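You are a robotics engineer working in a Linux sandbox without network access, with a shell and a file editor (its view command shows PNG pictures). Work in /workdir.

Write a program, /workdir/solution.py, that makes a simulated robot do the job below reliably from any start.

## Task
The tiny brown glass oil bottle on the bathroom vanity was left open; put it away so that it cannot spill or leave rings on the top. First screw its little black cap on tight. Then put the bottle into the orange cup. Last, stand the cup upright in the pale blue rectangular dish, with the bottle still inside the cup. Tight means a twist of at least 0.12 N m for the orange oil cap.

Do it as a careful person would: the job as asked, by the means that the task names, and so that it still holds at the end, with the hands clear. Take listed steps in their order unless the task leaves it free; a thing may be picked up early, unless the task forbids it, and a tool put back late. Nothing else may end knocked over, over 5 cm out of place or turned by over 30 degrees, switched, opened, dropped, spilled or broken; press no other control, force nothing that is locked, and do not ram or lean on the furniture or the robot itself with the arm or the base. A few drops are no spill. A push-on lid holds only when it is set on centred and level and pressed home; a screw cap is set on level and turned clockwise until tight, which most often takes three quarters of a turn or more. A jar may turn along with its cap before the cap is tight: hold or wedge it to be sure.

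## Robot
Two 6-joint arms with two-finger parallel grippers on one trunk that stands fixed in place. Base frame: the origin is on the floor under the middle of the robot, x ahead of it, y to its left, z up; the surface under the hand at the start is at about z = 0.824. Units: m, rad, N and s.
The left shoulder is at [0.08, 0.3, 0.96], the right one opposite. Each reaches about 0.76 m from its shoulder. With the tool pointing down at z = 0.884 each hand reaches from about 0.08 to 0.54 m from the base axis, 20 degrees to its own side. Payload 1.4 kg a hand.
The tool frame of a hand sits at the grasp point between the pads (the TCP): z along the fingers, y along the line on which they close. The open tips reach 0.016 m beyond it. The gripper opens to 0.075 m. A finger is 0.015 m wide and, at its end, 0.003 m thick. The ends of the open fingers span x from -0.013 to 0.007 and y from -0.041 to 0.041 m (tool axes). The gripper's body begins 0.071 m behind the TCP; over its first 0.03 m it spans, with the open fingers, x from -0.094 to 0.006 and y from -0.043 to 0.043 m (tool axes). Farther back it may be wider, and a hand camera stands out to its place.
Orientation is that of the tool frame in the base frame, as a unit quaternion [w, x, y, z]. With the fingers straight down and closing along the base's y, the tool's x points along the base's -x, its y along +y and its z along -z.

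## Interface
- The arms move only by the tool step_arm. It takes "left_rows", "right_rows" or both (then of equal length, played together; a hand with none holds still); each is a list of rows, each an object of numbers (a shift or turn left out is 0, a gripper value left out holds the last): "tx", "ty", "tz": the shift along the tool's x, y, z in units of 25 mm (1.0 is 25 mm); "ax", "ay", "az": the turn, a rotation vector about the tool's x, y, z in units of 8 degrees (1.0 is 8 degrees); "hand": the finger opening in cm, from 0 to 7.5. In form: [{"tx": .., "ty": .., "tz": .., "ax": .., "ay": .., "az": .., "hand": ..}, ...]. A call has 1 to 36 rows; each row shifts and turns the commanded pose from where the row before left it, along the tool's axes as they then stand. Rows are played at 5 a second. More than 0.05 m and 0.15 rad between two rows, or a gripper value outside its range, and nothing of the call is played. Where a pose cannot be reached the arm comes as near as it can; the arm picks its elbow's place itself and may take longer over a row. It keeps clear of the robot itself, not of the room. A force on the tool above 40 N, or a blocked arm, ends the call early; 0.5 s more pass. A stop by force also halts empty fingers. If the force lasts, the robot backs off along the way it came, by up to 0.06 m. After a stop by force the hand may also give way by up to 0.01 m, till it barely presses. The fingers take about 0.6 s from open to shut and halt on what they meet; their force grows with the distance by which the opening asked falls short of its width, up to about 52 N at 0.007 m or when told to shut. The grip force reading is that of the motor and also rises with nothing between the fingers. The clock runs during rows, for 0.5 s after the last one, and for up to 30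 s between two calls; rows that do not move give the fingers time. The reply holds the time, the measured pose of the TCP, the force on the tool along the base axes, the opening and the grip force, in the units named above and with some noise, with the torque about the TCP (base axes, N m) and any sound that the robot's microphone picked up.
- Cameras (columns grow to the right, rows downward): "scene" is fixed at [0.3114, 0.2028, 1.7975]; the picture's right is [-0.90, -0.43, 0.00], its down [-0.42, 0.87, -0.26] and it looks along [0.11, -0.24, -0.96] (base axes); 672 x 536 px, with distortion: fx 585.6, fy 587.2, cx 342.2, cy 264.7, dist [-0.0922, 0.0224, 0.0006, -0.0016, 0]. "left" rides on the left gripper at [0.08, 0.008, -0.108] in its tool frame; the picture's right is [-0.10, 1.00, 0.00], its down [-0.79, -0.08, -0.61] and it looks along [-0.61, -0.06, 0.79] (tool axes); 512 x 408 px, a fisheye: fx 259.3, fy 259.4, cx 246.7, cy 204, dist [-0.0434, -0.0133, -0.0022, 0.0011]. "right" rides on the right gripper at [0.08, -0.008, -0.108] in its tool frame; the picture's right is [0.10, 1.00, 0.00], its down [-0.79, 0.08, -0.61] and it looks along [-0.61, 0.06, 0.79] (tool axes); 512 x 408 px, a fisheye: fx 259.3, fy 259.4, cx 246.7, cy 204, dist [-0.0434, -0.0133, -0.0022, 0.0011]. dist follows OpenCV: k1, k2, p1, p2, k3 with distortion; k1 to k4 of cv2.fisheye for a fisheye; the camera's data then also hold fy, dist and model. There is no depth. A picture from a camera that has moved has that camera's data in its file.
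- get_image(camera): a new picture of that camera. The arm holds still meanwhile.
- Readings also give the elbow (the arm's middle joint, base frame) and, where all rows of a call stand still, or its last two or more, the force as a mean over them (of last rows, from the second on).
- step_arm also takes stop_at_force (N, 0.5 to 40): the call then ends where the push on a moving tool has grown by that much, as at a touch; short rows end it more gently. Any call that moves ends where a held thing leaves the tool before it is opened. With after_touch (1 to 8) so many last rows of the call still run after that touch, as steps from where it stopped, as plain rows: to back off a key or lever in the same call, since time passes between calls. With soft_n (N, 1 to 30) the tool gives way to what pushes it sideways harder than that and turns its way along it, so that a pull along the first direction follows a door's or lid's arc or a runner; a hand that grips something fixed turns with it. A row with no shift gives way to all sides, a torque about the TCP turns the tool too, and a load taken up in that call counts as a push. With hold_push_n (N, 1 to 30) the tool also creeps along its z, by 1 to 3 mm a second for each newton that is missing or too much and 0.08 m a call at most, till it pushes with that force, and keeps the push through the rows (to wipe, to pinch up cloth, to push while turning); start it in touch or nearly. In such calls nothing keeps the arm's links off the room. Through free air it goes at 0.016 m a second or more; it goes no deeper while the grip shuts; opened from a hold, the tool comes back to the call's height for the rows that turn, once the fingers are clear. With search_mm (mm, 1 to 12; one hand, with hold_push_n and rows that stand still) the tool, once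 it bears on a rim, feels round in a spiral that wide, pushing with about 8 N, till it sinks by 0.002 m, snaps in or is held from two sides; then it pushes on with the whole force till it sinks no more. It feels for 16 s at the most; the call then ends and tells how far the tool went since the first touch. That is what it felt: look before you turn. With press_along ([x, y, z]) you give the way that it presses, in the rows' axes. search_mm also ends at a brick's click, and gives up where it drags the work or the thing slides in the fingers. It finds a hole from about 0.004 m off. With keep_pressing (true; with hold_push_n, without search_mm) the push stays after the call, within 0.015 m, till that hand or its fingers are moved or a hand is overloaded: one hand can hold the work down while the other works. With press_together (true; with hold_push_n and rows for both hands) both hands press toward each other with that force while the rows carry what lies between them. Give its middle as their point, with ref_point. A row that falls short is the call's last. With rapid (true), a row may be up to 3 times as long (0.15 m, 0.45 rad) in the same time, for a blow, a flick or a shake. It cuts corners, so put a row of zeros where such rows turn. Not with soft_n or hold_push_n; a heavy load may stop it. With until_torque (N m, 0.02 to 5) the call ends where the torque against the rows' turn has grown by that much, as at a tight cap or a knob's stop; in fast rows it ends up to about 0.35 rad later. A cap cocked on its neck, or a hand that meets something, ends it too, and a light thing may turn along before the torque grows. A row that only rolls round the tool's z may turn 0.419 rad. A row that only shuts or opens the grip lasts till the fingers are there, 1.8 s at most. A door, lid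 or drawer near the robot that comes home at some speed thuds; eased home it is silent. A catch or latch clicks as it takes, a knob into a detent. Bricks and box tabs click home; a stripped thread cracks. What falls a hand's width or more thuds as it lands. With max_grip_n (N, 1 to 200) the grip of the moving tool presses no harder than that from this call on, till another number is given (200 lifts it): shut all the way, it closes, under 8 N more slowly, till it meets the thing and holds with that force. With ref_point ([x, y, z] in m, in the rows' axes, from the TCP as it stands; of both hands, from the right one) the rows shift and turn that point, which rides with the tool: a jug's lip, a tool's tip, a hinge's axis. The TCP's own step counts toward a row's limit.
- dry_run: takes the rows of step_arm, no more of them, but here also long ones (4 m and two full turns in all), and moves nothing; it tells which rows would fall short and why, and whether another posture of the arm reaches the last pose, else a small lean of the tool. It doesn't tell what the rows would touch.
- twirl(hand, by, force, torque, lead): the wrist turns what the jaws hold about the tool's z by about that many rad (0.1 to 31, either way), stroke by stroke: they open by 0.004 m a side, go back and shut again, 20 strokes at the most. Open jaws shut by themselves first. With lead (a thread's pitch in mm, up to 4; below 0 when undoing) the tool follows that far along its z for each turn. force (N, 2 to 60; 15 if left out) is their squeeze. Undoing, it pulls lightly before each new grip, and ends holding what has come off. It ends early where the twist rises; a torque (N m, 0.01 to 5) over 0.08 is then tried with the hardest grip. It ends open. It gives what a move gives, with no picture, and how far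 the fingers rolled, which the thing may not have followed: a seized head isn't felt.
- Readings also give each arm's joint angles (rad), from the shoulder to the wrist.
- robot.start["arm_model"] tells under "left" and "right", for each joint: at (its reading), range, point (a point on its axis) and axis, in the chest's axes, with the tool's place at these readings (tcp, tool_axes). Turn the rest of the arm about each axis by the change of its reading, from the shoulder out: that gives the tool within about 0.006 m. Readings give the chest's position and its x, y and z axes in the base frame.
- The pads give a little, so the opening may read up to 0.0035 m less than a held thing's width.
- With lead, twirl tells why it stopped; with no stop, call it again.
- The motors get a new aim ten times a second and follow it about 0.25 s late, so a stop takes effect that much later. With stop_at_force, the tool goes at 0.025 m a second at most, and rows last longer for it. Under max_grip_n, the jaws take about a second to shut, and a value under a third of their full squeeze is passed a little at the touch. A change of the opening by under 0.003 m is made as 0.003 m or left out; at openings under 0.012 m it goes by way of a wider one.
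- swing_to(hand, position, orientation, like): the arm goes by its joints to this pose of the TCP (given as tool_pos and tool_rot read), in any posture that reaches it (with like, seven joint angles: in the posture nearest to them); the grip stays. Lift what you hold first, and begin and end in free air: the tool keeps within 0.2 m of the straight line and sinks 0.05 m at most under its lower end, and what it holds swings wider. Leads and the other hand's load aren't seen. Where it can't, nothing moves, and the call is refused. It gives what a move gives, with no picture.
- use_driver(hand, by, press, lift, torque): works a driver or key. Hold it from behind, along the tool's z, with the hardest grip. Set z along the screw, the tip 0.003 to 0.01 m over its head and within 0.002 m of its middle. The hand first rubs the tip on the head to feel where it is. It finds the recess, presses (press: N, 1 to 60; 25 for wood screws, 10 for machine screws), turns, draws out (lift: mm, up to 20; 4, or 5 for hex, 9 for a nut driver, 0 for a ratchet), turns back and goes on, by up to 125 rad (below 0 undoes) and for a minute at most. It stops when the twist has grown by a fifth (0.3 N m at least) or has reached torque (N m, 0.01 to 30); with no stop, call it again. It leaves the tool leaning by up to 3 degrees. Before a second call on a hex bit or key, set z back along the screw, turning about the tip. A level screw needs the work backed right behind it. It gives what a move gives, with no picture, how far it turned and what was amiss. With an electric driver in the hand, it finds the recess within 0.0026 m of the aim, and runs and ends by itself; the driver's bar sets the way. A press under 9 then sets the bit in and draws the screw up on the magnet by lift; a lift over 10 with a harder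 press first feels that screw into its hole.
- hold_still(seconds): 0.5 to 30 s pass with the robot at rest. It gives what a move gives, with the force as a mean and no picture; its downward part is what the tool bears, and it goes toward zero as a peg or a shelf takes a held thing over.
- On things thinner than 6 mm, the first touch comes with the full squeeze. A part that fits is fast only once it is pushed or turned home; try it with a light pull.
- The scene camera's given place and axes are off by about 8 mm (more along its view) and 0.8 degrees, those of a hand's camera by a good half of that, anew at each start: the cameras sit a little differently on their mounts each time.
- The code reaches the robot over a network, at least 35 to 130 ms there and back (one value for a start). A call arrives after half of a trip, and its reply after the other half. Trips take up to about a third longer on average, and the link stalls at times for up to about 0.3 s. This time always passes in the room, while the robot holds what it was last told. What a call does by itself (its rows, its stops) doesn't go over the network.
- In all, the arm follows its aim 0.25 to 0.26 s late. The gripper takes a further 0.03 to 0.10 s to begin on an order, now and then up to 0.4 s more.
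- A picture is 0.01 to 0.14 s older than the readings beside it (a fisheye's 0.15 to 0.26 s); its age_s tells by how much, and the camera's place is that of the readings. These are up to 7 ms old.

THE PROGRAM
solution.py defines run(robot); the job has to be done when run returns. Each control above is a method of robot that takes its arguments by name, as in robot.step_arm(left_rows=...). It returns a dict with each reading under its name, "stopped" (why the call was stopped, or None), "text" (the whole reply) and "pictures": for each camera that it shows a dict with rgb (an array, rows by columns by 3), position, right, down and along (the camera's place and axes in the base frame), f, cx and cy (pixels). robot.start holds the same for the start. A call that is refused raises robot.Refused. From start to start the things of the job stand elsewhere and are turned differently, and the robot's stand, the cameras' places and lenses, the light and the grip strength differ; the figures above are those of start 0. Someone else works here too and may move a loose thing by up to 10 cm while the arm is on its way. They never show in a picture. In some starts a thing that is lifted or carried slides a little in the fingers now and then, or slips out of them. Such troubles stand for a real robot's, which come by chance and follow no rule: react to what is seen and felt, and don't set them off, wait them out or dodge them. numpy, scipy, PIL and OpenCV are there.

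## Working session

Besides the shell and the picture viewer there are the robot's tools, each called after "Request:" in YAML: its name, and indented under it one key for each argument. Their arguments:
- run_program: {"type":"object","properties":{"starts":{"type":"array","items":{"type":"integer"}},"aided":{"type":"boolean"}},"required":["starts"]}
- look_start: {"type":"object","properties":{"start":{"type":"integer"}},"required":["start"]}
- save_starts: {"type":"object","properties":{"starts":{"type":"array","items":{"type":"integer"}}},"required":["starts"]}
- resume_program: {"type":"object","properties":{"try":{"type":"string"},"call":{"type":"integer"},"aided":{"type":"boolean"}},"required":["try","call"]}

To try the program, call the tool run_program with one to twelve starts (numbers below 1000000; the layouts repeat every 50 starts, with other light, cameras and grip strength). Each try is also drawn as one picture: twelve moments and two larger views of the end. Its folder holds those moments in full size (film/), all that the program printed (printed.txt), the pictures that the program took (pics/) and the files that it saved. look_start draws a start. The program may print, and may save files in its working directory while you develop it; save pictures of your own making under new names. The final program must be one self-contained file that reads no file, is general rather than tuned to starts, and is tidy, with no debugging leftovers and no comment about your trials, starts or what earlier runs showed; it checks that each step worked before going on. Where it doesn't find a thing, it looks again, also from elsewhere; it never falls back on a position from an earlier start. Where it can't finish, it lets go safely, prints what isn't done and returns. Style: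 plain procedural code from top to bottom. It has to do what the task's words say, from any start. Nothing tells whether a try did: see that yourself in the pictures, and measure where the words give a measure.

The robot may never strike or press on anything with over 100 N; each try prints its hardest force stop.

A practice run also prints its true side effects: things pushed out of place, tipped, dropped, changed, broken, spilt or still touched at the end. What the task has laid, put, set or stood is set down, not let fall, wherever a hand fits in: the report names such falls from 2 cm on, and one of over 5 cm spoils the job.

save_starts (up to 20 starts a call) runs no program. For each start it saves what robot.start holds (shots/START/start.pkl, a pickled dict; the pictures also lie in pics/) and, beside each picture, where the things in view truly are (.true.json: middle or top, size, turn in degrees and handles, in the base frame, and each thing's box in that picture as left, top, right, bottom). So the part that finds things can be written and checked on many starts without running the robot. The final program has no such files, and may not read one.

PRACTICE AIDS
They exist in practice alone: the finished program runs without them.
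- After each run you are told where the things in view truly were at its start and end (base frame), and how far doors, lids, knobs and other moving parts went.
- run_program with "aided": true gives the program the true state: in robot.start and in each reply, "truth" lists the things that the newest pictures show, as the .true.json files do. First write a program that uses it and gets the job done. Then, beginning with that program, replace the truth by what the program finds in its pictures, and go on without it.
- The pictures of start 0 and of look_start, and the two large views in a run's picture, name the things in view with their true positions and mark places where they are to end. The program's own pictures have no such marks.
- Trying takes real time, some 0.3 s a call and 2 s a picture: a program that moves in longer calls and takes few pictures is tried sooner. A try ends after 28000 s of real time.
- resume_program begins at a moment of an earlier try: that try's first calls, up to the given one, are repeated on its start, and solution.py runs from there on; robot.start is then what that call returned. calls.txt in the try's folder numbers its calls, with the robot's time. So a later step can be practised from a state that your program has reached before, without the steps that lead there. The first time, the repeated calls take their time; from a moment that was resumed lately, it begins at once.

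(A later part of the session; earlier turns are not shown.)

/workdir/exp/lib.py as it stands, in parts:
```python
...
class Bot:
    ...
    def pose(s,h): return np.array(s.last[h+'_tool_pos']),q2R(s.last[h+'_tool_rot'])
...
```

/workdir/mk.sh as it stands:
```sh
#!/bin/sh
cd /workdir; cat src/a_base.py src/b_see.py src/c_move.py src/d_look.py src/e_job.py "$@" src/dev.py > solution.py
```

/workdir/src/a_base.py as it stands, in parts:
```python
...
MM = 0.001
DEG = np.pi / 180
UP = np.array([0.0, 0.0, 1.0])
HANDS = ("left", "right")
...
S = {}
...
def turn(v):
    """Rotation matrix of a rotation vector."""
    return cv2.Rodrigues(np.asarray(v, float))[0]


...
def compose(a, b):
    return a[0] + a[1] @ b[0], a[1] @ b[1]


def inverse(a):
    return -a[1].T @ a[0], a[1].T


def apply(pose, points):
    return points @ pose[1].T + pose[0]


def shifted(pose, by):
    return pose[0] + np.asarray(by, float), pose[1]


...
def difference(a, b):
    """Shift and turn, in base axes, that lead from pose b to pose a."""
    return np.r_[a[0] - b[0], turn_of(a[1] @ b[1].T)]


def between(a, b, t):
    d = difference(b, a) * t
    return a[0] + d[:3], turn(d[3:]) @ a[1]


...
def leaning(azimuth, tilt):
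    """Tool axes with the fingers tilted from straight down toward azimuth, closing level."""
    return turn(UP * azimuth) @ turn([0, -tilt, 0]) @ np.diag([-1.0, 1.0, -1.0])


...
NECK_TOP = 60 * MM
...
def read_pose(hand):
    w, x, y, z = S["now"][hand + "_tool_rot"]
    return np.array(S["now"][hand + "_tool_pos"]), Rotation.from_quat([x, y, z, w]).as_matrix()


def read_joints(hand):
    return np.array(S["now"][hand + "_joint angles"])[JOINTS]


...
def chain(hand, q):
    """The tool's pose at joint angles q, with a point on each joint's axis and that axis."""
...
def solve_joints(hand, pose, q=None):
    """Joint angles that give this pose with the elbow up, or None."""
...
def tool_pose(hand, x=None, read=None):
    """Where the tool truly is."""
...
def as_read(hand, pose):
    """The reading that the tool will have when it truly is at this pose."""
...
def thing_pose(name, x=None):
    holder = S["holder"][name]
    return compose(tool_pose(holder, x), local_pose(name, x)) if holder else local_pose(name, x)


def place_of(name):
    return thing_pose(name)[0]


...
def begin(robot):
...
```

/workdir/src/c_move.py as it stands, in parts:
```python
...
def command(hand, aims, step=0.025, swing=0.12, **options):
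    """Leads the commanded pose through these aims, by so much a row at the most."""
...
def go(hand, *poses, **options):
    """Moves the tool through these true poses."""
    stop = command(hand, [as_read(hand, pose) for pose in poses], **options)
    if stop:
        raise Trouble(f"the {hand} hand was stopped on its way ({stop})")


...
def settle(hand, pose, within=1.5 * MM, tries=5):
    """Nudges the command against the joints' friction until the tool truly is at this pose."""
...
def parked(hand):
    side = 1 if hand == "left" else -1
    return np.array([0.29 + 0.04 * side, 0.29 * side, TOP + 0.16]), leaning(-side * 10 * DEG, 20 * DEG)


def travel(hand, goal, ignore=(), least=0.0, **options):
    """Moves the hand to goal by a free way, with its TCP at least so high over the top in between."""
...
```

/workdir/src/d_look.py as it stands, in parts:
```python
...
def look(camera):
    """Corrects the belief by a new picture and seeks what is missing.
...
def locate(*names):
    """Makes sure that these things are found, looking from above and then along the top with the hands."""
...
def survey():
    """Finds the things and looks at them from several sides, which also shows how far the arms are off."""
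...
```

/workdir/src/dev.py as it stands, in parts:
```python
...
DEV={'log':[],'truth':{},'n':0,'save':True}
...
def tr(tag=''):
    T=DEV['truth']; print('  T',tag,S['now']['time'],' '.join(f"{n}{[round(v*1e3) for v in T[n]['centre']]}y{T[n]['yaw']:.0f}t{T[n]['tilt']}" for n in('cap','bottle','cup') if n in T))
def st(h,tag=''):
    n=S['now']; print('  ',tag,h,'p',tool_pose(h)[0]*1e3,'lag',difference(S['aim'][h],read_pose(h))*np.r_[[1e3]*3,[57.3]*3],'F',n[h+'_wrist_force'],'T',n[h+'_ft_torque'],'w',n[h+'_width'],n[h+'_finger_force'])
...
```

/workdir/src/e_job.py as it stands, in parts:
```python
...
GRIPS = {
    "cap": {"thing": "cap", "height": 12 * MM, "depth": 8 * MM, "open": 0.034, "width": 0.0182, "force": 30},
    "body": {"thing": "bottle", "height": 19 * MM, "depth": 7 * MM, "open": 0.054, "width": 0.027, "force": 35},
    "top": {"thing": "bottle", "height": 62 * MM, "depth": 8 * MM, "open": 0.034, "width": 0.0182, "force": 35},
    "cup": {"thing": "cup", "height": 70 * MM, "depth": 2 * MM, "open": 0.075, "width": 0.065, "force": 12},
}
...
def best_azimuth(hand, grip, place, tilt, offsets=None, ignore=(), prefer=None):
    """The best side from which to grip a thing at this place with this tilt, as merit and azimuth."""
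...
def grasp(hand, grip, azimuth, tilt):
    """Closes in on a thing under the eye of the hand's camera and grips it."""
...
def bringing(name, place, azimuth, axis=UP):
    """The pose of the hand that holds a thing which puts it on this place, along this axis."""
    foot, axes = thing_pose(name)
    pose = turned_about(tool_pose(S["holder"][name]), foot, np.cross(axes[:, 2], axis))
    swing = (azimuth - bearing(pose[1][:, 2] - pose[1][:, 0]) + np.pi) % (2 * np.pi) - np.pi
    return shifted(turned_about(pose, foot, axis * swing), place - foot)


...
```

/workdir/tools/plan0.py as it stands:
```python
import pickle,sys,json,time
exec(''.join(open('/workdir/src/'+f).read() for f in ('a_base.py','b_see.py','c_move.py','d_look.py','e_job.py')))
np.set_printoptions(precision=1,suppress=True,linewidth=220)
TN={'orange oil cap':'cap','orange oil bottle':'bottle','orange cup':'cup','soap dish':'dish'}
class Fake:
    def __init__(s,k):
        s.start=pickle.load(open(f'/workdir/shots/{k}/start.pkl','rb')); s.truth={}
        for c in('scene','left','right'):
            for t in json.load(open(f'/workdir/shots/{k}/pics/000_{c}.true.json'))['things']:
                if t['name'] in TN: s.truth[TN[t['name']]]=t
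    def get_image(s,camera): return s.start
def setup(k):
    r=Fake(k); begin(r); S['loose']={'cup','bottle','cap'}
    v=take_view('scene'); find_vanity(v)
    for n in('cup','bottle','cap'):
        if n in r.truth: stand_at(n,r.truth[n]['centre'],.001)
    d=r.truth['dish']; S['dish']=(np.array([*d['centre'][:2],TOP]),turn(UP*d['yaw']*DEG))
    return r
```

View /tmp/m.png

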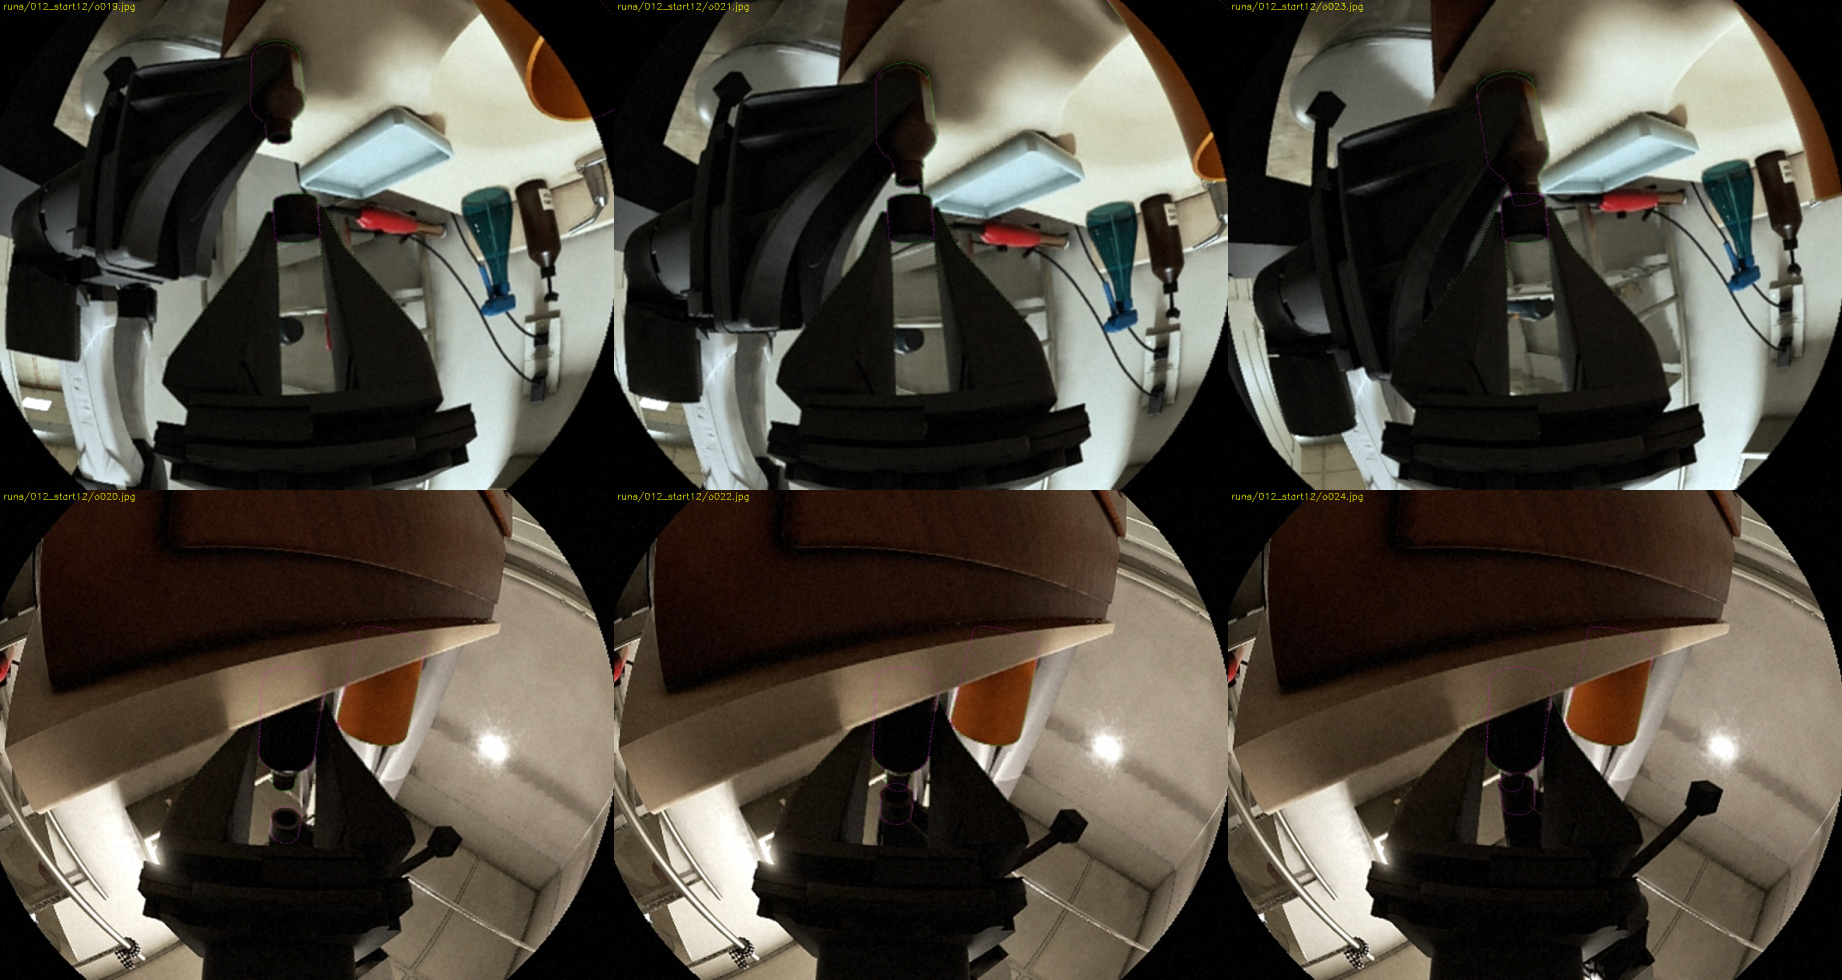

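```bash
cd /workdir
cat > tools/fric.py <<'E'
exec(open('/workdir/tools/plan0.py').read())
np.set_printoptions(precision=1,suppress=True,linewidth=220)
def track(run,upto=10**9):
    log=pickle.load(open(f'/workdir/runs/{run}/log.pkl','rb'))
    class R: start=log[0][2]
    begin(R); aim={h:read_pose(h) for h in HANDS}; out=[]; qm={h:solve_joints(h,read_pose(h)) for h in HANDS}; qc=dict(qm)
    for i,(n,k,r) in enumerate(log[:upto]):
        if n!='step_arm': continue
        S['now']=r
        for h in HANDS:
            if h+'_rows' not in k: continue
            for row in k[h+'_rows']:
                p,R_=aim[h]; aim[h]=(p+R_@np.array([row.get(a,0) for a in('tx','ty','tz')])*.025,R_@turn(np.array([row.get(a,0) for a in('ax','ay','az')])*8*DEG))
            if r['stopped'] or 'out of reach' in r['text']: aim[h]=read_pose(h)
            m=solve_joints(h,read_pose(h),qm[h]); c=solve_joints(h,aim[h],qm[h])
            if m is None or c is None: continue
            tool,pts,ax=chain(h,m); J=np.vstack([np.cross(ax,tool[0]-pts).T,ax.T])
            tau=J.T@np.r_[r[h+'_wrist_force'],r[h+'_ft_torque']]
            out.append(dict(i=i,h=h,lag=c-m,dm=m-qm[h],dc=c-qc[h],tau=tau,n=len(k[h+'_rows']),p=read_pose(h)[0],q=m)); qm[h]=m; qc[h]=c
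    return out
if __name__=='__main__':
    o=track(sys.argv[1],int(sys.argv[3]))
    for d in o:
        if d['i']>=int(sys.argv[2]): print(d['i'],d['h'][0],d['n'],'dc',d['dc']*1e3,'dm',d['dm']*1e3,'lag',d['lag']*1e3,'tau',(d['tau']*100).round())
    L=np.array([d['lag'] for d in o]); T=np.array([d['tau'] for d in o])
    for j in range(6): print(j,'K',np.polyfit(L[:,j],T[:,j],1).round(2),'corr',np.corrcoef(L[:,j],T[:,j])[0,1].round(2))
E
python tools/fric.py 012_start12 50 65; cat runs/012_start12/calls.txt | sed -n '50,68p' | cut -c1-120
```

```text
50 l 3 dc [ 0.  0. -0.  0.  0.  0.] dm [  0.7   2.2 -10.4  12.5  -4.1   0.3] lag [-2.4  9.3 -4.7  0.2 -0.7 -2.3] tau [ 84.  35. 220. 179. -26.  13.]
51 l 4 dc [  2.3 -37.3 -46.7  79.2   0.6   2.2] dm [ -0.3  -6.4 -46.   79.6  -2.   -0.9] lag [  0.3 -21.7  -5.4  -0.2   1.9   0.9] tau [-11. 115.  85.  33.   5.  -4.]
53 l 18 dc [ 414.8 -411.9  364.4  386.8 -625.2 -985.3] dm [ 406.  -438.1  343.4  397.4 -617.8 -984.9] lag [  9.    4.5  15.6 -10.8  -5.4   0.5] tau [ -52.  -83. -114.  -59.   10.   -8.]
56 l 5 dc [  6.1   5.3  75.1 -86.7  -4.6   2.1] dm [ 10.7   1.7  81.7 -90.7  -3.2   1.5] lag [ 4.4  8.1  8.9 -6.9 -6.9  1.1] tau [-75. -84. -84. -27.  23.  -2.]
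57 l 2 dc [ 2.6  7.9  6.3 -9.6 -3.5  0.4] dm [  1.6   9.2   8.7 -11.   -4.    0.1] lag [ 5.4  6.9  6.5 -5.5 -6.3  1.4] tau [  5. -31.  31.  40.  -3.   8.]
60 l 2 dc [-3.3  6.1  5.5 -9.8 -5.2 -3.9] dm [ 0.5  6.   0.2 -5.1 -2.1 -2.4] lag [  1.6   7.   11.8 -10.3  -9.4  -0.1] tau [  7. -68. -43.  -3. -10.   3.]
61 l 1 dc [-2.  -2.1  8.1 -6.2 -3.4 -0.4] dm [ 0.  -1.4  8.7 -6.6 -2.5 -1.3] lag [ -0.4   6.3  11.1  -9.8 -10.2   0.8] tau [ -38.  -73. -101.  -47.   12.   -4.]
62 l 1 dc [-2.1 -1.   2.  -1.5 -2.   0.2] dm [-0.7 -0.6  2.1 -2.3  0.9  4. ] lag [ -1.8   5.9  11.1  -9.  -13.1  -3.1] tau [  0. -16. -38. -21.   4.  -1.]
63 l 1 dc [-2.1 -0.6  0.6  0.1 -2.5 -2.2] dm [-0.9  0.2 -0.   0.4 -0.3 -1. ] lag [ -3.1   5.1  11.7  -9.3 -15.3  -4.3] tau [-33. -55. -67. -28.   7.  -1.]
64 l 1 dc [-2.6 -0.7  0.5 -0.  -2.3 -1.7] dm [ -3.7  -1.2   3.5  -2.8 -12.8  -2.8] lag [-2.   5.5  8.7 -6.5 -4.8 -3.2] tau [ 55. -47. -52. -18. -20.   6.]
0 K [-61.   0.] corr -0.57
1 K [-16.7  -0.1] corr -0.2
2 K [-98.2   0.2] corr -0.69
3 K [52.   0.3] corr 0.39
4 K [11.1  0. ] corr 0.38
5 K [ 2. -0.] corr 0.1
50 68.6 s step_arm
51 70.0 s step_arm
52 70.1 s get_image
53 74.5 s step_arm
54 74.6 s get_image
55 74.9 s get_image
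56 76.8 s step_arm
57 77.9 s step_arm
58 78.0 s get_image
59 78.3 s get_image
60 79.6 s step_arm
61 80.5 s step_arm
62 81.3 s step_arm
63 82.2 s step_arm
64 83.0 s step_arm
65 101.0 s step_arm
66 101.1 s get_image
67 101.5 s get_image
68 103.6 s step_arm
```

```bash
cd /workdir; cat > exp/x6.py <<'E'
def jac(h):
    tool,pts,ax=chain(h,read_joints(h)); return np.vstack([np.cross(ax,tool[0]-pts).T,ax.T])
def moved_by(p,d): return p[0]+d[:3],turn(d[3:])@p[1]
def dither(h,goal,amp,n,per):
    J=jac(h); a=S['aim'][h]
    aims=[moved_by(between(a,goal,min(1,(i+1)/3)),J@(amp*(1-(i+1)/n)*np.cos(2*np.pi*i/per))) for i in range(n)]
    command(h,aims,step=.05,swing=.15)
def run(robot):
    begin(robot); rng=np.random.default_rng(0); h='left'
    go('right',shifted(tool_pose('right'),UP*.09),parked('right'))
    P=(np.array([.385,0.0,.97]),leaning(-97*DEG,40*DEG))
    go(h,shifted(tool_pose(h),UP*.1),P); P=S['aim'][h]
    W=np.array([.6,1,1,1,1,.5])*[1,1,-1,1,1,1]
    def err(goal): 
        d=difference(read_pose(h),goal); return d[:3]*1e3, np.linalg.solve(jac(h),d)*1e3
    for name,amp,n,per in (('none',0,3,4),('p4a20',.02,24,4),('p4a30',.03,24,4),('p2a30',.03,16,2),('p2a60',.06,16,2),('p6a20',.02,30,6)):
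        E=[]
        for k in range(6):
            command(h,[moved_by(P,jac(h)@(rng.choice([-1,1],6)*.03)),P],step=.01); dither(h,P,amp*W,n,per); E.append(np.r_[err(P)])
        E=np.array(E); print(name,'mean',E.mean(0).round(1),'sd',E.std(0).round(1))
        for k in range(1,7):
            g=shifted(P,-UP*.002*k); dither(h,g,amp*W,n,per); print('      down',k,*[e.round(1) for e in err(g)])
E
./mk.sh exp/x6.py
```

```text
(no output)
```

Request:
run_program:
  starts: [12]

```text
start 12: the program ran to its end; ended at 391 s after 110 calls; force stops 0; side effects: none; picture: runs/013_start12/film.png
truly, at the start (base frame, m): orange oil bottle middle [0.388, -0.002, 0.858], turned 43.0 degrees; orange cup middle [0.503, 0.081, 0.872], turned -47.0 degrees; soap dish middle [0.45, -0.136, 0.839], turned 46.0 degrees; curling iron middle [0.508, -0.355, 0.843], turned -45.0 degrees; hair dryer cord middle [0.432, -0.401, 0.927]; coil hair tie middle [0.401, -0.394, 0.974], turned 35.0 degrees; curling iron clamp middle [0.542, -0.389, 0.861], turned to -0.0 degrees (shut 0.0, open 20.0); curling iron cord middle [0.525, -0.306, 0.719]; water spray trigger middle [0.607, -0.275, 0.96], turned to -0.0 degrees (shut 0.0, open 22.0); fuchsia lipstick middle [0.378, -0.449, 0.995], turned -45.0 degrees; glass ring dish middle [0.453, -0.445, 0.985], turned -45.0 degrees; water spray bottle middle [0.636, -0.291, 0.917], turned -120.0 degrees; fuchsia lipstick cap middle [0.378, -0.449, 1.02], turned -45.0 degrees; orange oil cap middle [0.643, 0.205, 0.837], turned -45.0 degrees; coil hair tie middle [0.393, -0.495, 0.974], turned -5.0 degrees; toilet flush lever middle [0.439, -0.482, 0.728], turned to -0.0 degrees (shut 0.0, open 32.0)
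truly, at the end (base frame, m): orange oil bottle middle [0.388, -0.002, 0.858], turned 43.0 degrees; orange cup middle [0.503, 0.081, 0.872], turned -47.0 degrees; soap dish middle [0.45, -0.136, 0.839], turned 46.0 degrees; coil hair tie middle [0.401, -0.394, 0.974], turned 35.0 degrees; fuchsia lipstick middle [0.378, -0.449, 0.995], turned -45.0 degrees; fuchsia lipstick cap middle [0.378, -0.449, 1.02], turned -45.0 degrees; hair dryer cord middle [0.432, -0.401, 0.927]; curling iron switch middle [0.465, -0.312, 0.866], slid to 0.0 (shut 0.0, open 0.012); coil hair tie middle [0.393, -0.495, 0.974], turned -5.0 degrees; glass ring dish middle [0.453, -0.445, 0.985], turned -45.0 degrees; curling iron middle [0.508, -0.355, 0.843], turned -45.0 degrees; black claw clip middle [0.444, -0.535, 0.989], turned -30.0 degrees; black claw clip jaw middle [0.433, -0.554, 0.985], turned to -0.0 degrees (shut 0.0, open 45.0); coil hair tie middle [0.503, -0.503, 0.974], turned -45.0 degrees; curling iron clamp middle [0.542, -0.389, 0.861], turned to -0.0 degrees (shut 0.0, open 20.0); orange oil cap middle [0.643, 0.205, 0.837], turned -45.0 degrees
truly, parts that move: curling iron clamp turns from 0 (shut) to 20 (open) degrees: -0 at the start, -0 to -0 on the way, -0 at the end; water spray trigger turns from 0 (shut) to 22 (open) degrees: -0 at the start, -0 to -0 on the way, -0 at the end; toilet flush lever turns from 0 (shut) to 32 (open) degrees: -0 at the start, -0 to -0 on the way, -0 at the end; curling iron switch slides from 0 (shut) to 12 (open) mm: 0 at the start, 0 to 0 on the way, 0 at the end; black claw clip jaw turns from 0 (shut) to 45 (open) degrees: -0 at the start, -0 to -0 on the way, -0 at the end
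n 5 [-1.  -2.6  7.2] [  4.5  -4.6 -18.8  14.1  -3.9   3.5]
      down 6 [-1.6 -2.4  5.8] [  4.9  -5.3 -12.8  11.1  -4.2   1.7]
p4a20 mean [-0.4 -0.4 -1.8  1.5  3.4  1.1 -1.   0.9  1.3] sd [0.4 0.3 0.9 0.7 1.5 1.7 2.1 1.8 0.9]
      down 1 [-0.5 -1.5 -0.2] [ 3.9  2.2 -2.6 -0.3  1.9  2.2]
      down 2 [-0.4 -1.1 -0. ] [ 2.2  3.9 -5.9  4.1 -0.6  1.4]
      down 3 [-1.  -1.3 -1.1] [ 3.6  2.3  0.8 -2.   0.6  4.6]
      down 4 [-1.4 -2.  -0.2] [ 5.3  0.7  0.2 -1.9 -0.2  2.5]
      down 5 [-0.7 -1.5 -0.1] [ 3.5  1.2 -1.  -2.4  0.8  8.5]
      down 6 [-0.7 -0.8 -0.2] [ 4.   2.7 -4.9  4.5  5.4  5.2]
p4a30 mean [-0.5 -1.1 -1.   2.9  4.6 -3.5  1.7  0.8  1.5] sd [0.3 0.2 0.5 0.3 1.8 2.1 2.8 1.6 2.8]
      down 1 [-1.2 -0.3 -1.2] [ 2.6 -1.1  5.4 -3.   2.1  3.1]
      down 2 [-1.8  0.  -2.2] [ 2.9  6.8 -4.6 11.4  1.8 -1.8]
      down 3 [-0.2 -1.2 -0.6] [ 3.7  1.7 -0.6 -3.   4.1  4.8]
      down 4 [-0.1 -1.5 -0.9] [ 3.2  3.9 -2.1 -1.8  0.9 -0.2]
      down 5 [-0.9  0.4 -2.3] [ 1.2  3.2  2.3  2.2  2.3 -1.7]
      down 6 [-1.1  0.  -1. ] [1.3 1.3 1.  2.5 0.  1.1]
p2a30 mean [-0.9  0.3 -1.   0.2  1.2  1.   2.9 -0.7  1.6] sd [0.4 0.2 0.7 0.6 1.9 1.2 1.8 2.  1.2]
      down 1 [-0.5 -0.4 -1.5] [ 1.2  4.7 -2.   3.2 -0.5 -2.2]
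      down 2 [-0.8 -0.3 -1. ] [ 2.4  2.2 -0.7  2.1  2.9  3.6]
      down 3 [-0.4 -0.7 -0.8] [ 2.3  3.  -2.1  1.7  1.5 -0.5]
      down 4 [ 0.2  0.  -1.2] [-0.8  3.7 -1.   0.4 -1.2  1.2]
      down 5 [-1.2  0.3 -0.5] [ 1.8  1.4 -2.2  7.   3.   2.2]
      down 6 [-0.9 -0.5 -0.3] [ 2.   2.8 -3.9  5.4  0.3  1.9]
p2a60 mean [-0.9 -0.6 -0.8  3.1  2.6 -2.   2.8  2.3  3.2] sd [0.5 0.7 0.7 1.3 2.8 2.8 1.7 0.8 0.5]
      down 1 [-0.7 -1.  -1. ] [ 3.8  5.8 -6.4  5.5  3.7  4.4]
      down 2 [-1.1 -0.4 -1.3] [ 3.2  5.6 -5.6  8.6  3.2 -0.2]
      down 3 [ 0.4 -0.8  0.2] [ 1.3  3.6 -6.2  2.6  1.4  2.4]
      down 4 [ 0.7 -1.2  1.2] [ 1.2  1.6 -6.   0.1  0.2  2.4]
      down 5 [-0.3  0.3 -0.3] [ 1.2  2.1 -3.8  5.7  4.4  2. ]
      down 6 [-0.2 -0.1 -0.4] [ 0.9  4.3 -6.3  7.7  1.3 -2.8]
p6a20 mean [ 0.5 -0.5  0.2  1.1  4.6 -8.2  5.5  2.4  0.4] sd [0.5 0.3 0.4 0.7 1.8 2.9 1.4 2.2 1.8]
      down 1 [-0.6 -0.4 -1.1] [ 2.6  6.9 -8.2  9.3  3.5  2.3]
      down 2 [-0.2  0.2 -1.7] [ 0.8  6.8 -5.7  7.   3.3  3.5]
      down 3 [ 0.5 -1.5  0.6] [  3.6   6.9 -13.6   8.    4.5   2.2]
      down 4 [ 1.  -2.   1.9] [  1.8   7.1 -16.9   8.7  -1.7  -0.7]
      down 5 [ 0.7 -2.   0.6] [  3.4   9.2 -16.4   9.1   1.9   0.8]
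      down 6 [ 0.3 -2.   1.1] [  4.    7.2 -15.3   8.7   2.6   4.7]
```

```bash
cd /workdir
python - <<'E'
import cv2,numpy as np
t=[]
for n,(x,y) in (('019',(470,230)),('021',(485,260)),('020',(475,470)),('022',(475,470))):
    im=cv2.imread(f'runs/012_start12/o{n}.jpg')[y-190:y+170,x-90:x+90]
    t.append(cv2.resize((255*(im/255.)**.6).astype(np.uint8),None,fx=2.5,fy=2.5,interpolation=cv2.INTER_CUBIC))
cv2.imwrite('/tmp/m.png',np.hstack(t))
E
```

```text
(no output)
```

View /tmp/m.png

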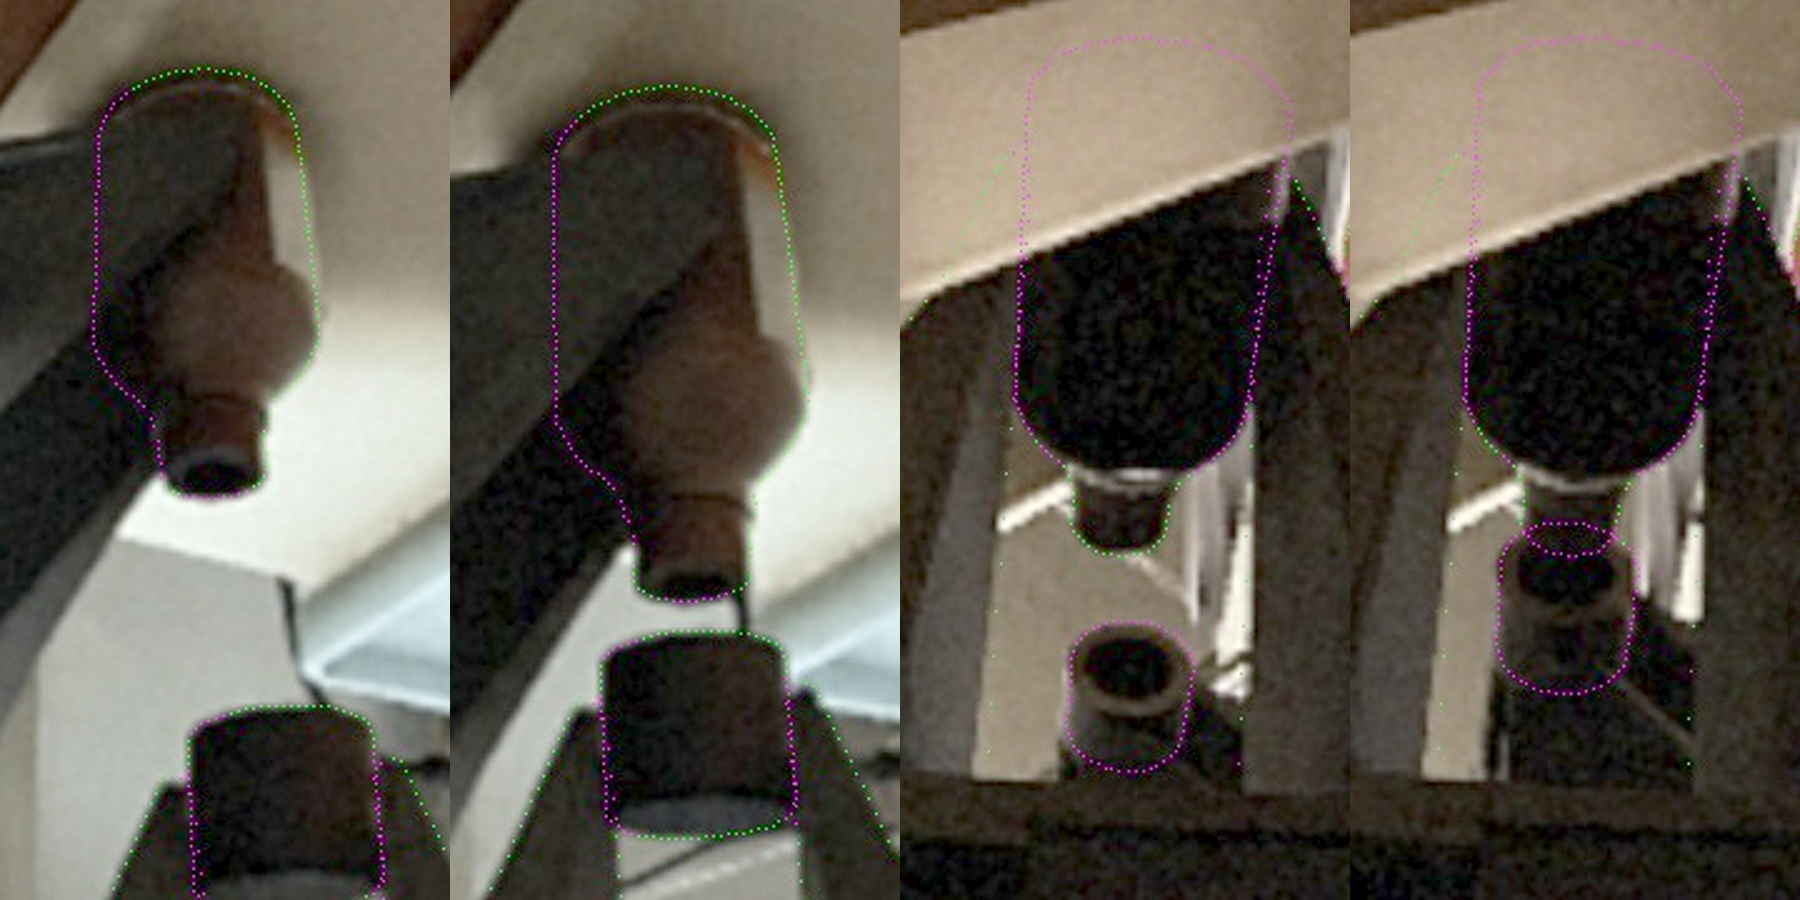

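```bash
cd /workdir; cat > exp/x4.py <<'E'
TREMOR=np.array([15,25,-25,25,25,12])*1e-3
def shake(h,aim,n=12):
    tool,pts,ax=chain(h,read_joints(h)); tremor=np.vstack([np.cross(ax,tool[0]-pts).T,ax.T])@TREMOR; a=S['aim'][h]
    aims=[]
    for i in range(n):
        p,R=between(a,aim,min(1,(i+1)/4)); d=tremor*(1-(i+1)/n)*(-1)**i; aims.append((p+d[:3],turn(d[3:])@R))
    stop=command(h,aims,step=.05,swing=.15); S['stance'][h]['side']=np.zeros(6)
    return stop
def ease(h,pose,within=.0005,tries=3):
    for _ in range(tries):
        e=difference(pose,tool_pose(h)); a=S['aim'][h]
        if np.linalg.norm(e[:2])<within and abs(e[2])<.001: break
        shake(h,(a[0]+.8*e[:3],turn(.7*e[3:])@a[1]))
def rel(tag=''):
    r=compose(inverse(thing_pose('bottle')),thing_pose('cap')); T=DEV['truth']
    print('  ',tag,'rel',(r[0]*1e3).round(1),'tilt',(r[1][:2,2]/DEG).round(1),'TRUE',(np.array(T['cap']['centre'])-T['bottle']['centre'])*1e3+[0,0,21.5],T['cap']['tilt'],T['bottle']['tilt'],S['now']['left_wrist_force'])
def run(robot):
    begin(robot); S['loose']={'cup','bottle','cap'}
    survey(); locate('cap'); print(S['vanity'][0], apply(inverse(S['vanity']),place_of('bottle')))
    G=GRIPS['body']; az=0
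    grasp('right',G,az*DEG,85*DEG); look('right'); st('right'); tr()
    C=GRIPS['cap']; h='left'
    for tilt in np.arange(25,60,5)*DEG:
        m,a=best_azimuth(h,C,place_of('cap'),tilt,[UP*.125,UP*.05])
        if m>.005: break
    grasp(h,C,a,tilt); st(h); tr()
    go(h,shifted(tool_pose(h),UP*.025),step=.008); look(h)
    a=(az-97)*DEG
    neck=lambda up,off=0*UP:bringing('cap',apply(thing_pose('bottle'),UP*(NECK_TOP+up))+off,a,thing_pose('bottle')[1][:,2])
    travel(h,neck(.03),least=.12); look(h); look('right'); rel()
    for off in ((0,0),(0,0),(1,0),(-1,0),(0,1),(0,-1),(2,0),(-2,0),(0,2),(0,-2),(3,0),(0,3),(0,0)):
        print('OFFSET',off); off=np.array([*off,0])*MM
        shake(h,as_read(h,neck(.006,off))); ease(h,neck(.005,off)); look(h); ease(h,neck(.003,off)); rel('hover')
        for k in range(1,5):
            shake(h,shifted(S['aim'][h],-UP*.003)); rel(k)
            if compose(inverse(thing_pose('bottle')),thing_pose('cap'))[0][2]>NECK_TOP+.003-.003*k+.004: print('   blocked'); break
        shake(h,shifted(S['aim'][h],UP*.018))
E
./mk.sh exp/x4.py
```

```text
(no output)
```

Request:
run_program:
  starts: [12]
  aided: true

```text
start 12: the program ran to its end; ended at 488 s after 198 calls; force stops 0; side effects: orange oil is still touched; orange oil/cap is still touched; picture: runs/014_start12/film.png
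truly, at the start (base frame, m): orange oil bottle middle [0.388, -0.002, 0.858], turned 43.0 degrees; orange cup middle [0.503, 0.081, 0.872], turned -47.0 degrees; soap dish middle [0.45, -0.136, 0.839], turned 46.0 degrees; curling iron middle [0.508, -0.355, 0.843], turned -45.0 degrees; hair dryer cord middle [0.432, -0.401, 0.927]; coil hair tie middle [0.401, -0.394, 0.974], turned 35.0 degrees; curling iron clamp middle [0.542, -0.389, 0.861], turned to -0.0 degrees (shut 0.0, open 20.0); curling iron cord middle [0.525, -0.306, 0.719]; water spray trigger middle [0.607, -0.275, 0.96], turned to -0.0 degrees (shut 0.0, open 22.0); fuchsia lipstick middle [0.378, -0.449, 0.995], turned -45.0 degrees; glass ring dish middle [0.453, -0.445, 0.985], turned -45.0 degrees; water spray bottle middle [0.636, -0.291, 0.917], turned -120.0 degrees; fuchsia lipstick cap middle [0.378, -0.449, 1.02], turned -45.0 degrees; orange oil cap middle [0.643, 0.205, 0.837], turned -45.0 degrees; coil hair tie middle [0.393, -0.495, 0.974], turned -5.0 degrees; toilet flush lever middle [0.439, -0.482, 0.728], turned to -0.0 degrees (shut 0.0, open 32.0)
truly, at the end (base frame, m): orange oil bottle middle [0.386, 0.002, 0.859], turned 40.0 degrees; orange cup middle [0.503, 0.081, 0.872], turned -47.0 degrees; soap dish middle [0.45, -0.136, 0.839], turned 46.0 degrees; orange oil cap middle [0.386, 0.001, 0.908], turned -134.0 degrees; curling iron switch middle [0.465, -0.312, 0.866], slid to 0.0 (shut 0.0, open 0.012); sink stopper middle [0.704, -0.022, 0.711], slid to 0.0 (shut 0.0, open 0.006); water spray trigger middle [0.607, -0.275, 0.96], turned to -0.0 degrees (shut 0.0, open 22.0); curling iron cord middle [0.525, -0.306, 0.719]; curling iron middle [0.508, -0.355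, 0.843], turned -45.0 degrees; water spray bottle middle [0.636, -0.291, 0.917], turned -120.0 degrees; coil hair tie middle [0.401, -0.394, 0.974], turned 35.0 degrees; hair dryer cord middle [0.432, -0.401, 0.927]; curling iron clamp middle [0.542, -0.389, 0.861], turned to -0.0 degrees (shut 0.0, open 20.0); beard wash pump middle [0.713, -0.253, 0.997], slid to -0.0 (shut 0.0, open 0.014); beard wash bottle middle [0.716, -0.26, 0.899], turned -155.0 degrees; cold sink handle middle [0.776, -0.162, 0.888], turned to 0.0 degrees (shut 0.0, open 70.0)
truly, parts that move: curling iron clamp turns from 0 (shut) to 20 (open) degrees: -0 at the start, -0 to -0 on the way, -0 at the end; water spray trigger turns from 0 (shut) to 22 (open) degrees: -0 at the start, -0 to -0 on the way, -0 at the end; toilet flush lever turns from 0 (shut) to 32 (open) degrees: -0 at the start, -0 to -0 on the way, -0 at the end; curling iron switch slides from 0 (shut) to 12 (open) mm: 0 at the start, 0 to 0 on the way, 0 at the end; black claw clip jaw turns from 0 (shut) to 45 (open) degrees: -0 at the start, -0 to -0 on the way, -0 at the end; hair dryer switch slides from 0 (shut) to 18 (open) mm: 0 at the start, 0 to 0 on the way, 0 at the end; sink stopper slides from 0 (shut) to 6 (open) mm: 0 at the start, 0 to 0 on the way, 0 at the end; beard wash pump slides from 0 (shut) to 14 (open) mm: -0 at the start, -0 to -0 on the way, -0 at the end
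0.1] TRUE [-1.   1.  58.5] 1 0 [-1.3, 0.1, -2.2]
   2 rel [ 0.9  1.8 57.7] tilt [ 0. -0.] TRUE [-1.   1.  55.5] 1 0 [-1.0, 1.6, 0.3]
   3 rel [ 1.4  1.6 54.5] tilt [-0.1 -0.2] TRUE [ 0.   0.  52.5] 1 1 [3.4, -1.8, 1.1]
   4 rel [ 1.4  1.5 54.4] tilt [-0.2  0. ] TRUE [ 0.   1.  52.5] 1 1 [-3.5, 1.3, 0.6]
OFFSET (0, -2)
 pic30 left fingers:0.76/0.88 cup:0.59/0.26 bottle:0.73/0.52 cap:0.97/0.39 | cap[-1.5 -0.3  1.3]t1/1 bottle[-1.9 -2.  -0.9]t1/1 cup[-2.6 -1.5 -0.3]t0/0 0.2s
   hover rel [-0.7 -3.  62.7] tilt [-0. -0.] TRUE [-3.  -5.  61.5] 1 0 [-2.6, 0.3, -1.1]
   1 rel [-0.1 -4.3 60.3] tilt [-0.2 -0.1] TRUE [-2.  -6.  59.5] 1 0 [-0.7, 0.5, -0.6]
   2 rel [ 1.6 -5.1 60.2] tilt [-0.5  0.2] TRUE [-1.  -6.  58.5] 1 1 [-0.6, 1.0, -0.5]
   3 rel [ 2.3 -6.8 60.2] tilt [-0.8  0.5] TRUE [ 0.  -8.  58.5] 2 1 [-1.1, -0.3, 0.4]
   blocked
OFFSET (3, 0)
 pic31 left fingers:0.74/0.88 cup:0.64/0.28 bottle:0.73/0.59 cap:0.98/0.46 | cap[-2.2  0.   1.4]t1/1 bottle[-2.7 -1.  -1.1]t1/0 cup[-2.6 -1.5 -0.3]t0/0 0.2s
   hover rel [ 3.1  0.3 62.2] tilt [ 0.3 -0.1] TRUE [ 0.  -1.  60.5] 1 0 [-0.5, -0.1, -1.4]
   1 rel [ 3.   0.2 60.4] tilt [ 0.  -0.1] TRUE [ 0.  -2.  58.5] 1 0 [0.8, 0.0, 0.5]
   2 rel [ 3.9 -1.6 60. ] tilt [-0.2  0.5] TRUE [ 2.  -3.  58.5] 2 0 [0.5, -0.2, 0.6]
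   3 rel [ 5.  -1.7 60.1] tilt [-0.5  0.9] TRUE [ 2.  -4.  58.5] 2 0 [-2.6, 1.1, 0.8]
   blocked
OFFSET (0, 3)
 pic32 left fingers:0.78/0.88 cup:0.76/0.30 bottle:0.75/0.50 cap:1.00/0.35 | cap[-2.1  0.3  1.1]t0/1 bottle[-3.  -1.2 -1.4]t1/0 cup[-2.6 -1.5 -0.3]t0/0 0.2s
   hover rel [ 0.9  2.9 63.6] tilt [0.  0.1] TRUE [-1.   1.  61.5] 1 0 [2.3, -0.2, 0.0]
   1 rel [ 0.9  2.4 62.2] tilt [-0.1  0.3] TRUE [-2.   0.  60.5] 1 0 [-2.3, 1.6, -0.8]
   2 rel [ 1.1  2.1 58.2] tilt [-0.1  0.3] TRUE [-1.   1.  56.5] 1 0 [1.1, 0.4, 0.8]
   3 rel [ 2.   1.9 55.9] tilt [-0.5  0.3] TRUE [ 0.   0.  54.5] 2 0 [-2.3, 1.0, 0.0]
   4 rel [ 1.2  1.3 54.1] tilt [-0.2  0.3] TRUE [-1.   0.  52.5] 1 1 [0.8, -0.5, 1.3]
OFFSET (0, 0)
 pic33 left fingers:0.80/0.88 cup:0.57/0.28 bottle:0.70/0.52 cap:0.91/0.34 | cap[-1.9 -0.3  1.3]t1/1 bottle[-1.4 -1.9 -0.9]t1/1 cup[-2.6 -1.5 -0.3]t0/0 0.2s
   hover rel [ 0.4  1.3 62.8] tilt [0.2 0. ] TRUE [-1.  -1.  61.5] 1 1 [0.1, 1.0, -0.9]
   1 rel [ 1.3  1.  61.6] tilt [-0.1  0. ] TRUE [ 0.  -1.  59.5] 1 1 [-0.6, 1.0, -0.5]
   2 rel [ 2.3  0.4 60. ] tilt [-0.5 -0. ] TRUE [ 1.  -2.  58.5] 1 0 [1.3, -0.9, 0.5]
   3 rel [ 1.7 -1.  59.7] tilt [-0.7  0.3] TRUE [ 1.  -3.  58.5] 2 0 [0.3, 1.1, 1.0]
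   blocked
```

```bash
cd /workdir
grep -E 'OFFSET|rel|blocked' runs/014_start12/printed.txt | sed -E 's/tilt \[[^]]*\] //; s/\[[-0-9., ]*\]$//; s/ +/ /g' | awk '/OFFSET/{printf "\n%s",$0;next}{printf " |%s",$0}' | sed 's/ rel / /g; s/TRUE/T/g' | cut -c1-260
```

```text
 | [ 4.3 2. 93.9] T [ 3. 0. 92.5] 1 0 
OFFSET (0, 0) | hover [ 0.3 -0.1 62.8] T [-1. -1. 60.5] 1 0  | 1 [ 0.1 0.9 62.3] T [-2. 0. 60.5] 1 0  | 2 [ 0.1 -0.9 60.9] T [-1. -1. 59.5] 1 0  | 3 [ 1.3 -1.4 60. ] T [-1. -3. 58.5] 1 0  | blocked
OFFSET (0, 0) | hover [-0.9 -0. 62.7] T [-3. -2. 60.5] 1 0  | 1 [ 1.4 -0.4 61.5] T [ 0. -3. 59.5] 1 0  | 2 [ 1.5 -2.5 60.2] T [ 1. -3. 58.5] 1 0  | 3 [ 2.4 -2.9 60. ] T [ 2. -4. 58.5] 2 0  | blocked
OFFSET (1, 0) | hover [ 1.2 0. 62.7] T [ 0. -1. 61.5] 1 0  | 1 [ 1.7 0.5 60.2] T [ 1. -1. 58.5] 1 0  | 2 [ 1.1 0.5 56.9] T [ 0. -1. 55.5] 1 0  | 3 [ 1.2 0.7 54.9] T [ 0. 0. 53.5] 0 0  | 4 [ 0.4 0.1 54.3] T [ 0. 0. 52.5] 0 0 
OFFSET (-1, 0) | hover [-1.2 0.4 63.3] T [-3. -2. 62.5] 1 1  | 1 [-0.5 0.7 60.1] T [-2. -1. 59.5] 1 1  | 2 [ 0.1 0.5 59.9] T [-2. -3. 58.5] 1 0  | 3 [ 0.3 -0.3 59.5] T [-1. -2. 58.5] 2 0  | blocked
OFFSET (0, 1) | hover [-0.1 0.4 64.1] T [-2. -1. 62.5] 0 0  | 1 [ 0.8 0. 60.7] T [-1. -1. 58.5] 1 0  | 2 [ 1.2 -0.3 60.2] T [-1. -2. 58.5] 1 0  | 3 [ 1.3 -1.7 60. ] T [-1. -1. 58.5] 1 0  | blocked
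OFFSET (0, -1) | hover [-0.4 0.1 61.9] T [-2. -1. 60.5] 0 0  | 1 [ 1.3 -1.6 61.6] T [-1. -3. 59.5] 1 0  | 2 [ 1. -1.2 60.4] T [ 0. -2. 58.5] 1 0  | 3 [ 0.8 -1.6 60.3] T [ 0. -2. 58.5] 1 0  | blocked
OFFSET (2, 0) | hover [ 1.9 -0. 62.9] T [ 0. -1. 61.5] 0 0  | 1 [ 3.4 -0.1 60.7] T [ 1. -1. 58.5] 1 0  | 2 [ 3.4 -0.7 60.2] T [ 1. -2. 58.5] 1 0  | 3 [ 4.2 -3.2 60.3] T [ 2. -4. 58.5] 2 0  | blocked
OFFSET (-2, 0) | hover [-2.4 1.1 63.1] T [-5. 0. 61.5] 1 0  | 1 [-3. 0.3 61.7] T [-5. -1. 60.5] 1 0  | 2 [-0.9 -0.5 60. ] T [-4. -2. 58.5] 1 0  | 3 [ 1.1 -2.4 60.1] T [-1. -4. 58.5] 2 0  | blocked
OFFSET (0, 2) | hover [ 0.4 2.1 63.2] T [-2. 1. 61.5] 1 0  | 1 [ 1.4 2.3 59.7] T [-1. 1. 58.5] 1 0  | 2 [ 0.9 1.8 57.7] T [-1. 1. 55.5] 1 0  | 3 [ 1.4 1.6 54.5] T [ 0. 0. 52.5] 1 1  | 4 [ 1.4 1.5 54.4] T [ 0. 1. 52.5] 1 1 
OFFSET (0, -2) | hover [-0.7 -3. 62.7] T [-3. -5. 61.5] 1 0  | 1 [-0.1 -4.3 60.3] T [-2. -6. 59.5] 1 0  | 2 [ 1.6 -5.1 60.2] T [-1. -6. 58.5] 1 1  | 3 [ 2.3 -6.8 60.2] T [ 0. -8. 58.5] 2 1  | blocked
OFFSET (3, 0) | hover [ 3.1 0.3 62.2] T [ 0. -1. 60.5] 1 0  | 1 [ 3. 0.2 60.4] T [ 0. -2. 58.5] 1 0  | 2 [ 3.9 -1.6 60. ] T [ 2. -3. 58.5] 2 0  | 3 [ 5. -1.7 60.1] T [ 2. -4. 58.5] 2 0  | blocked
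OFFSET (0, 3) | hover [ 0.9 2.9 63.6] T [-1. 1. 61.5] 1 0  | 1 [ 0.9 2.4 62.2] T [-2. 0. 60.5] 1 0  | 2 [ 1.1 2.1 58.2] T [-1. 1. 56.5] 1 0  | 3 [ 2. 1.9 55.9] T [ 0. 0. 54.5] 2 0  | 4 [ 1.2 1.3 54.1] T [-1. 0. 52.5] 1 1 
OFFSET (0, 0) | hover [ 0.4 1.3 62.8] T [-1. -1. 61.5] 1 1  | 1 [ 1.3 1. 61.6] T [ 0. -1. 59.5] 1 1  | 2 [ 2.3 0.4 60. ] T [ 1. -2. 58.5] 1 0  | 3 [ 1.7 -1. 59.7] T [ 1. -3. 58.5] 2 0  | blocked
```

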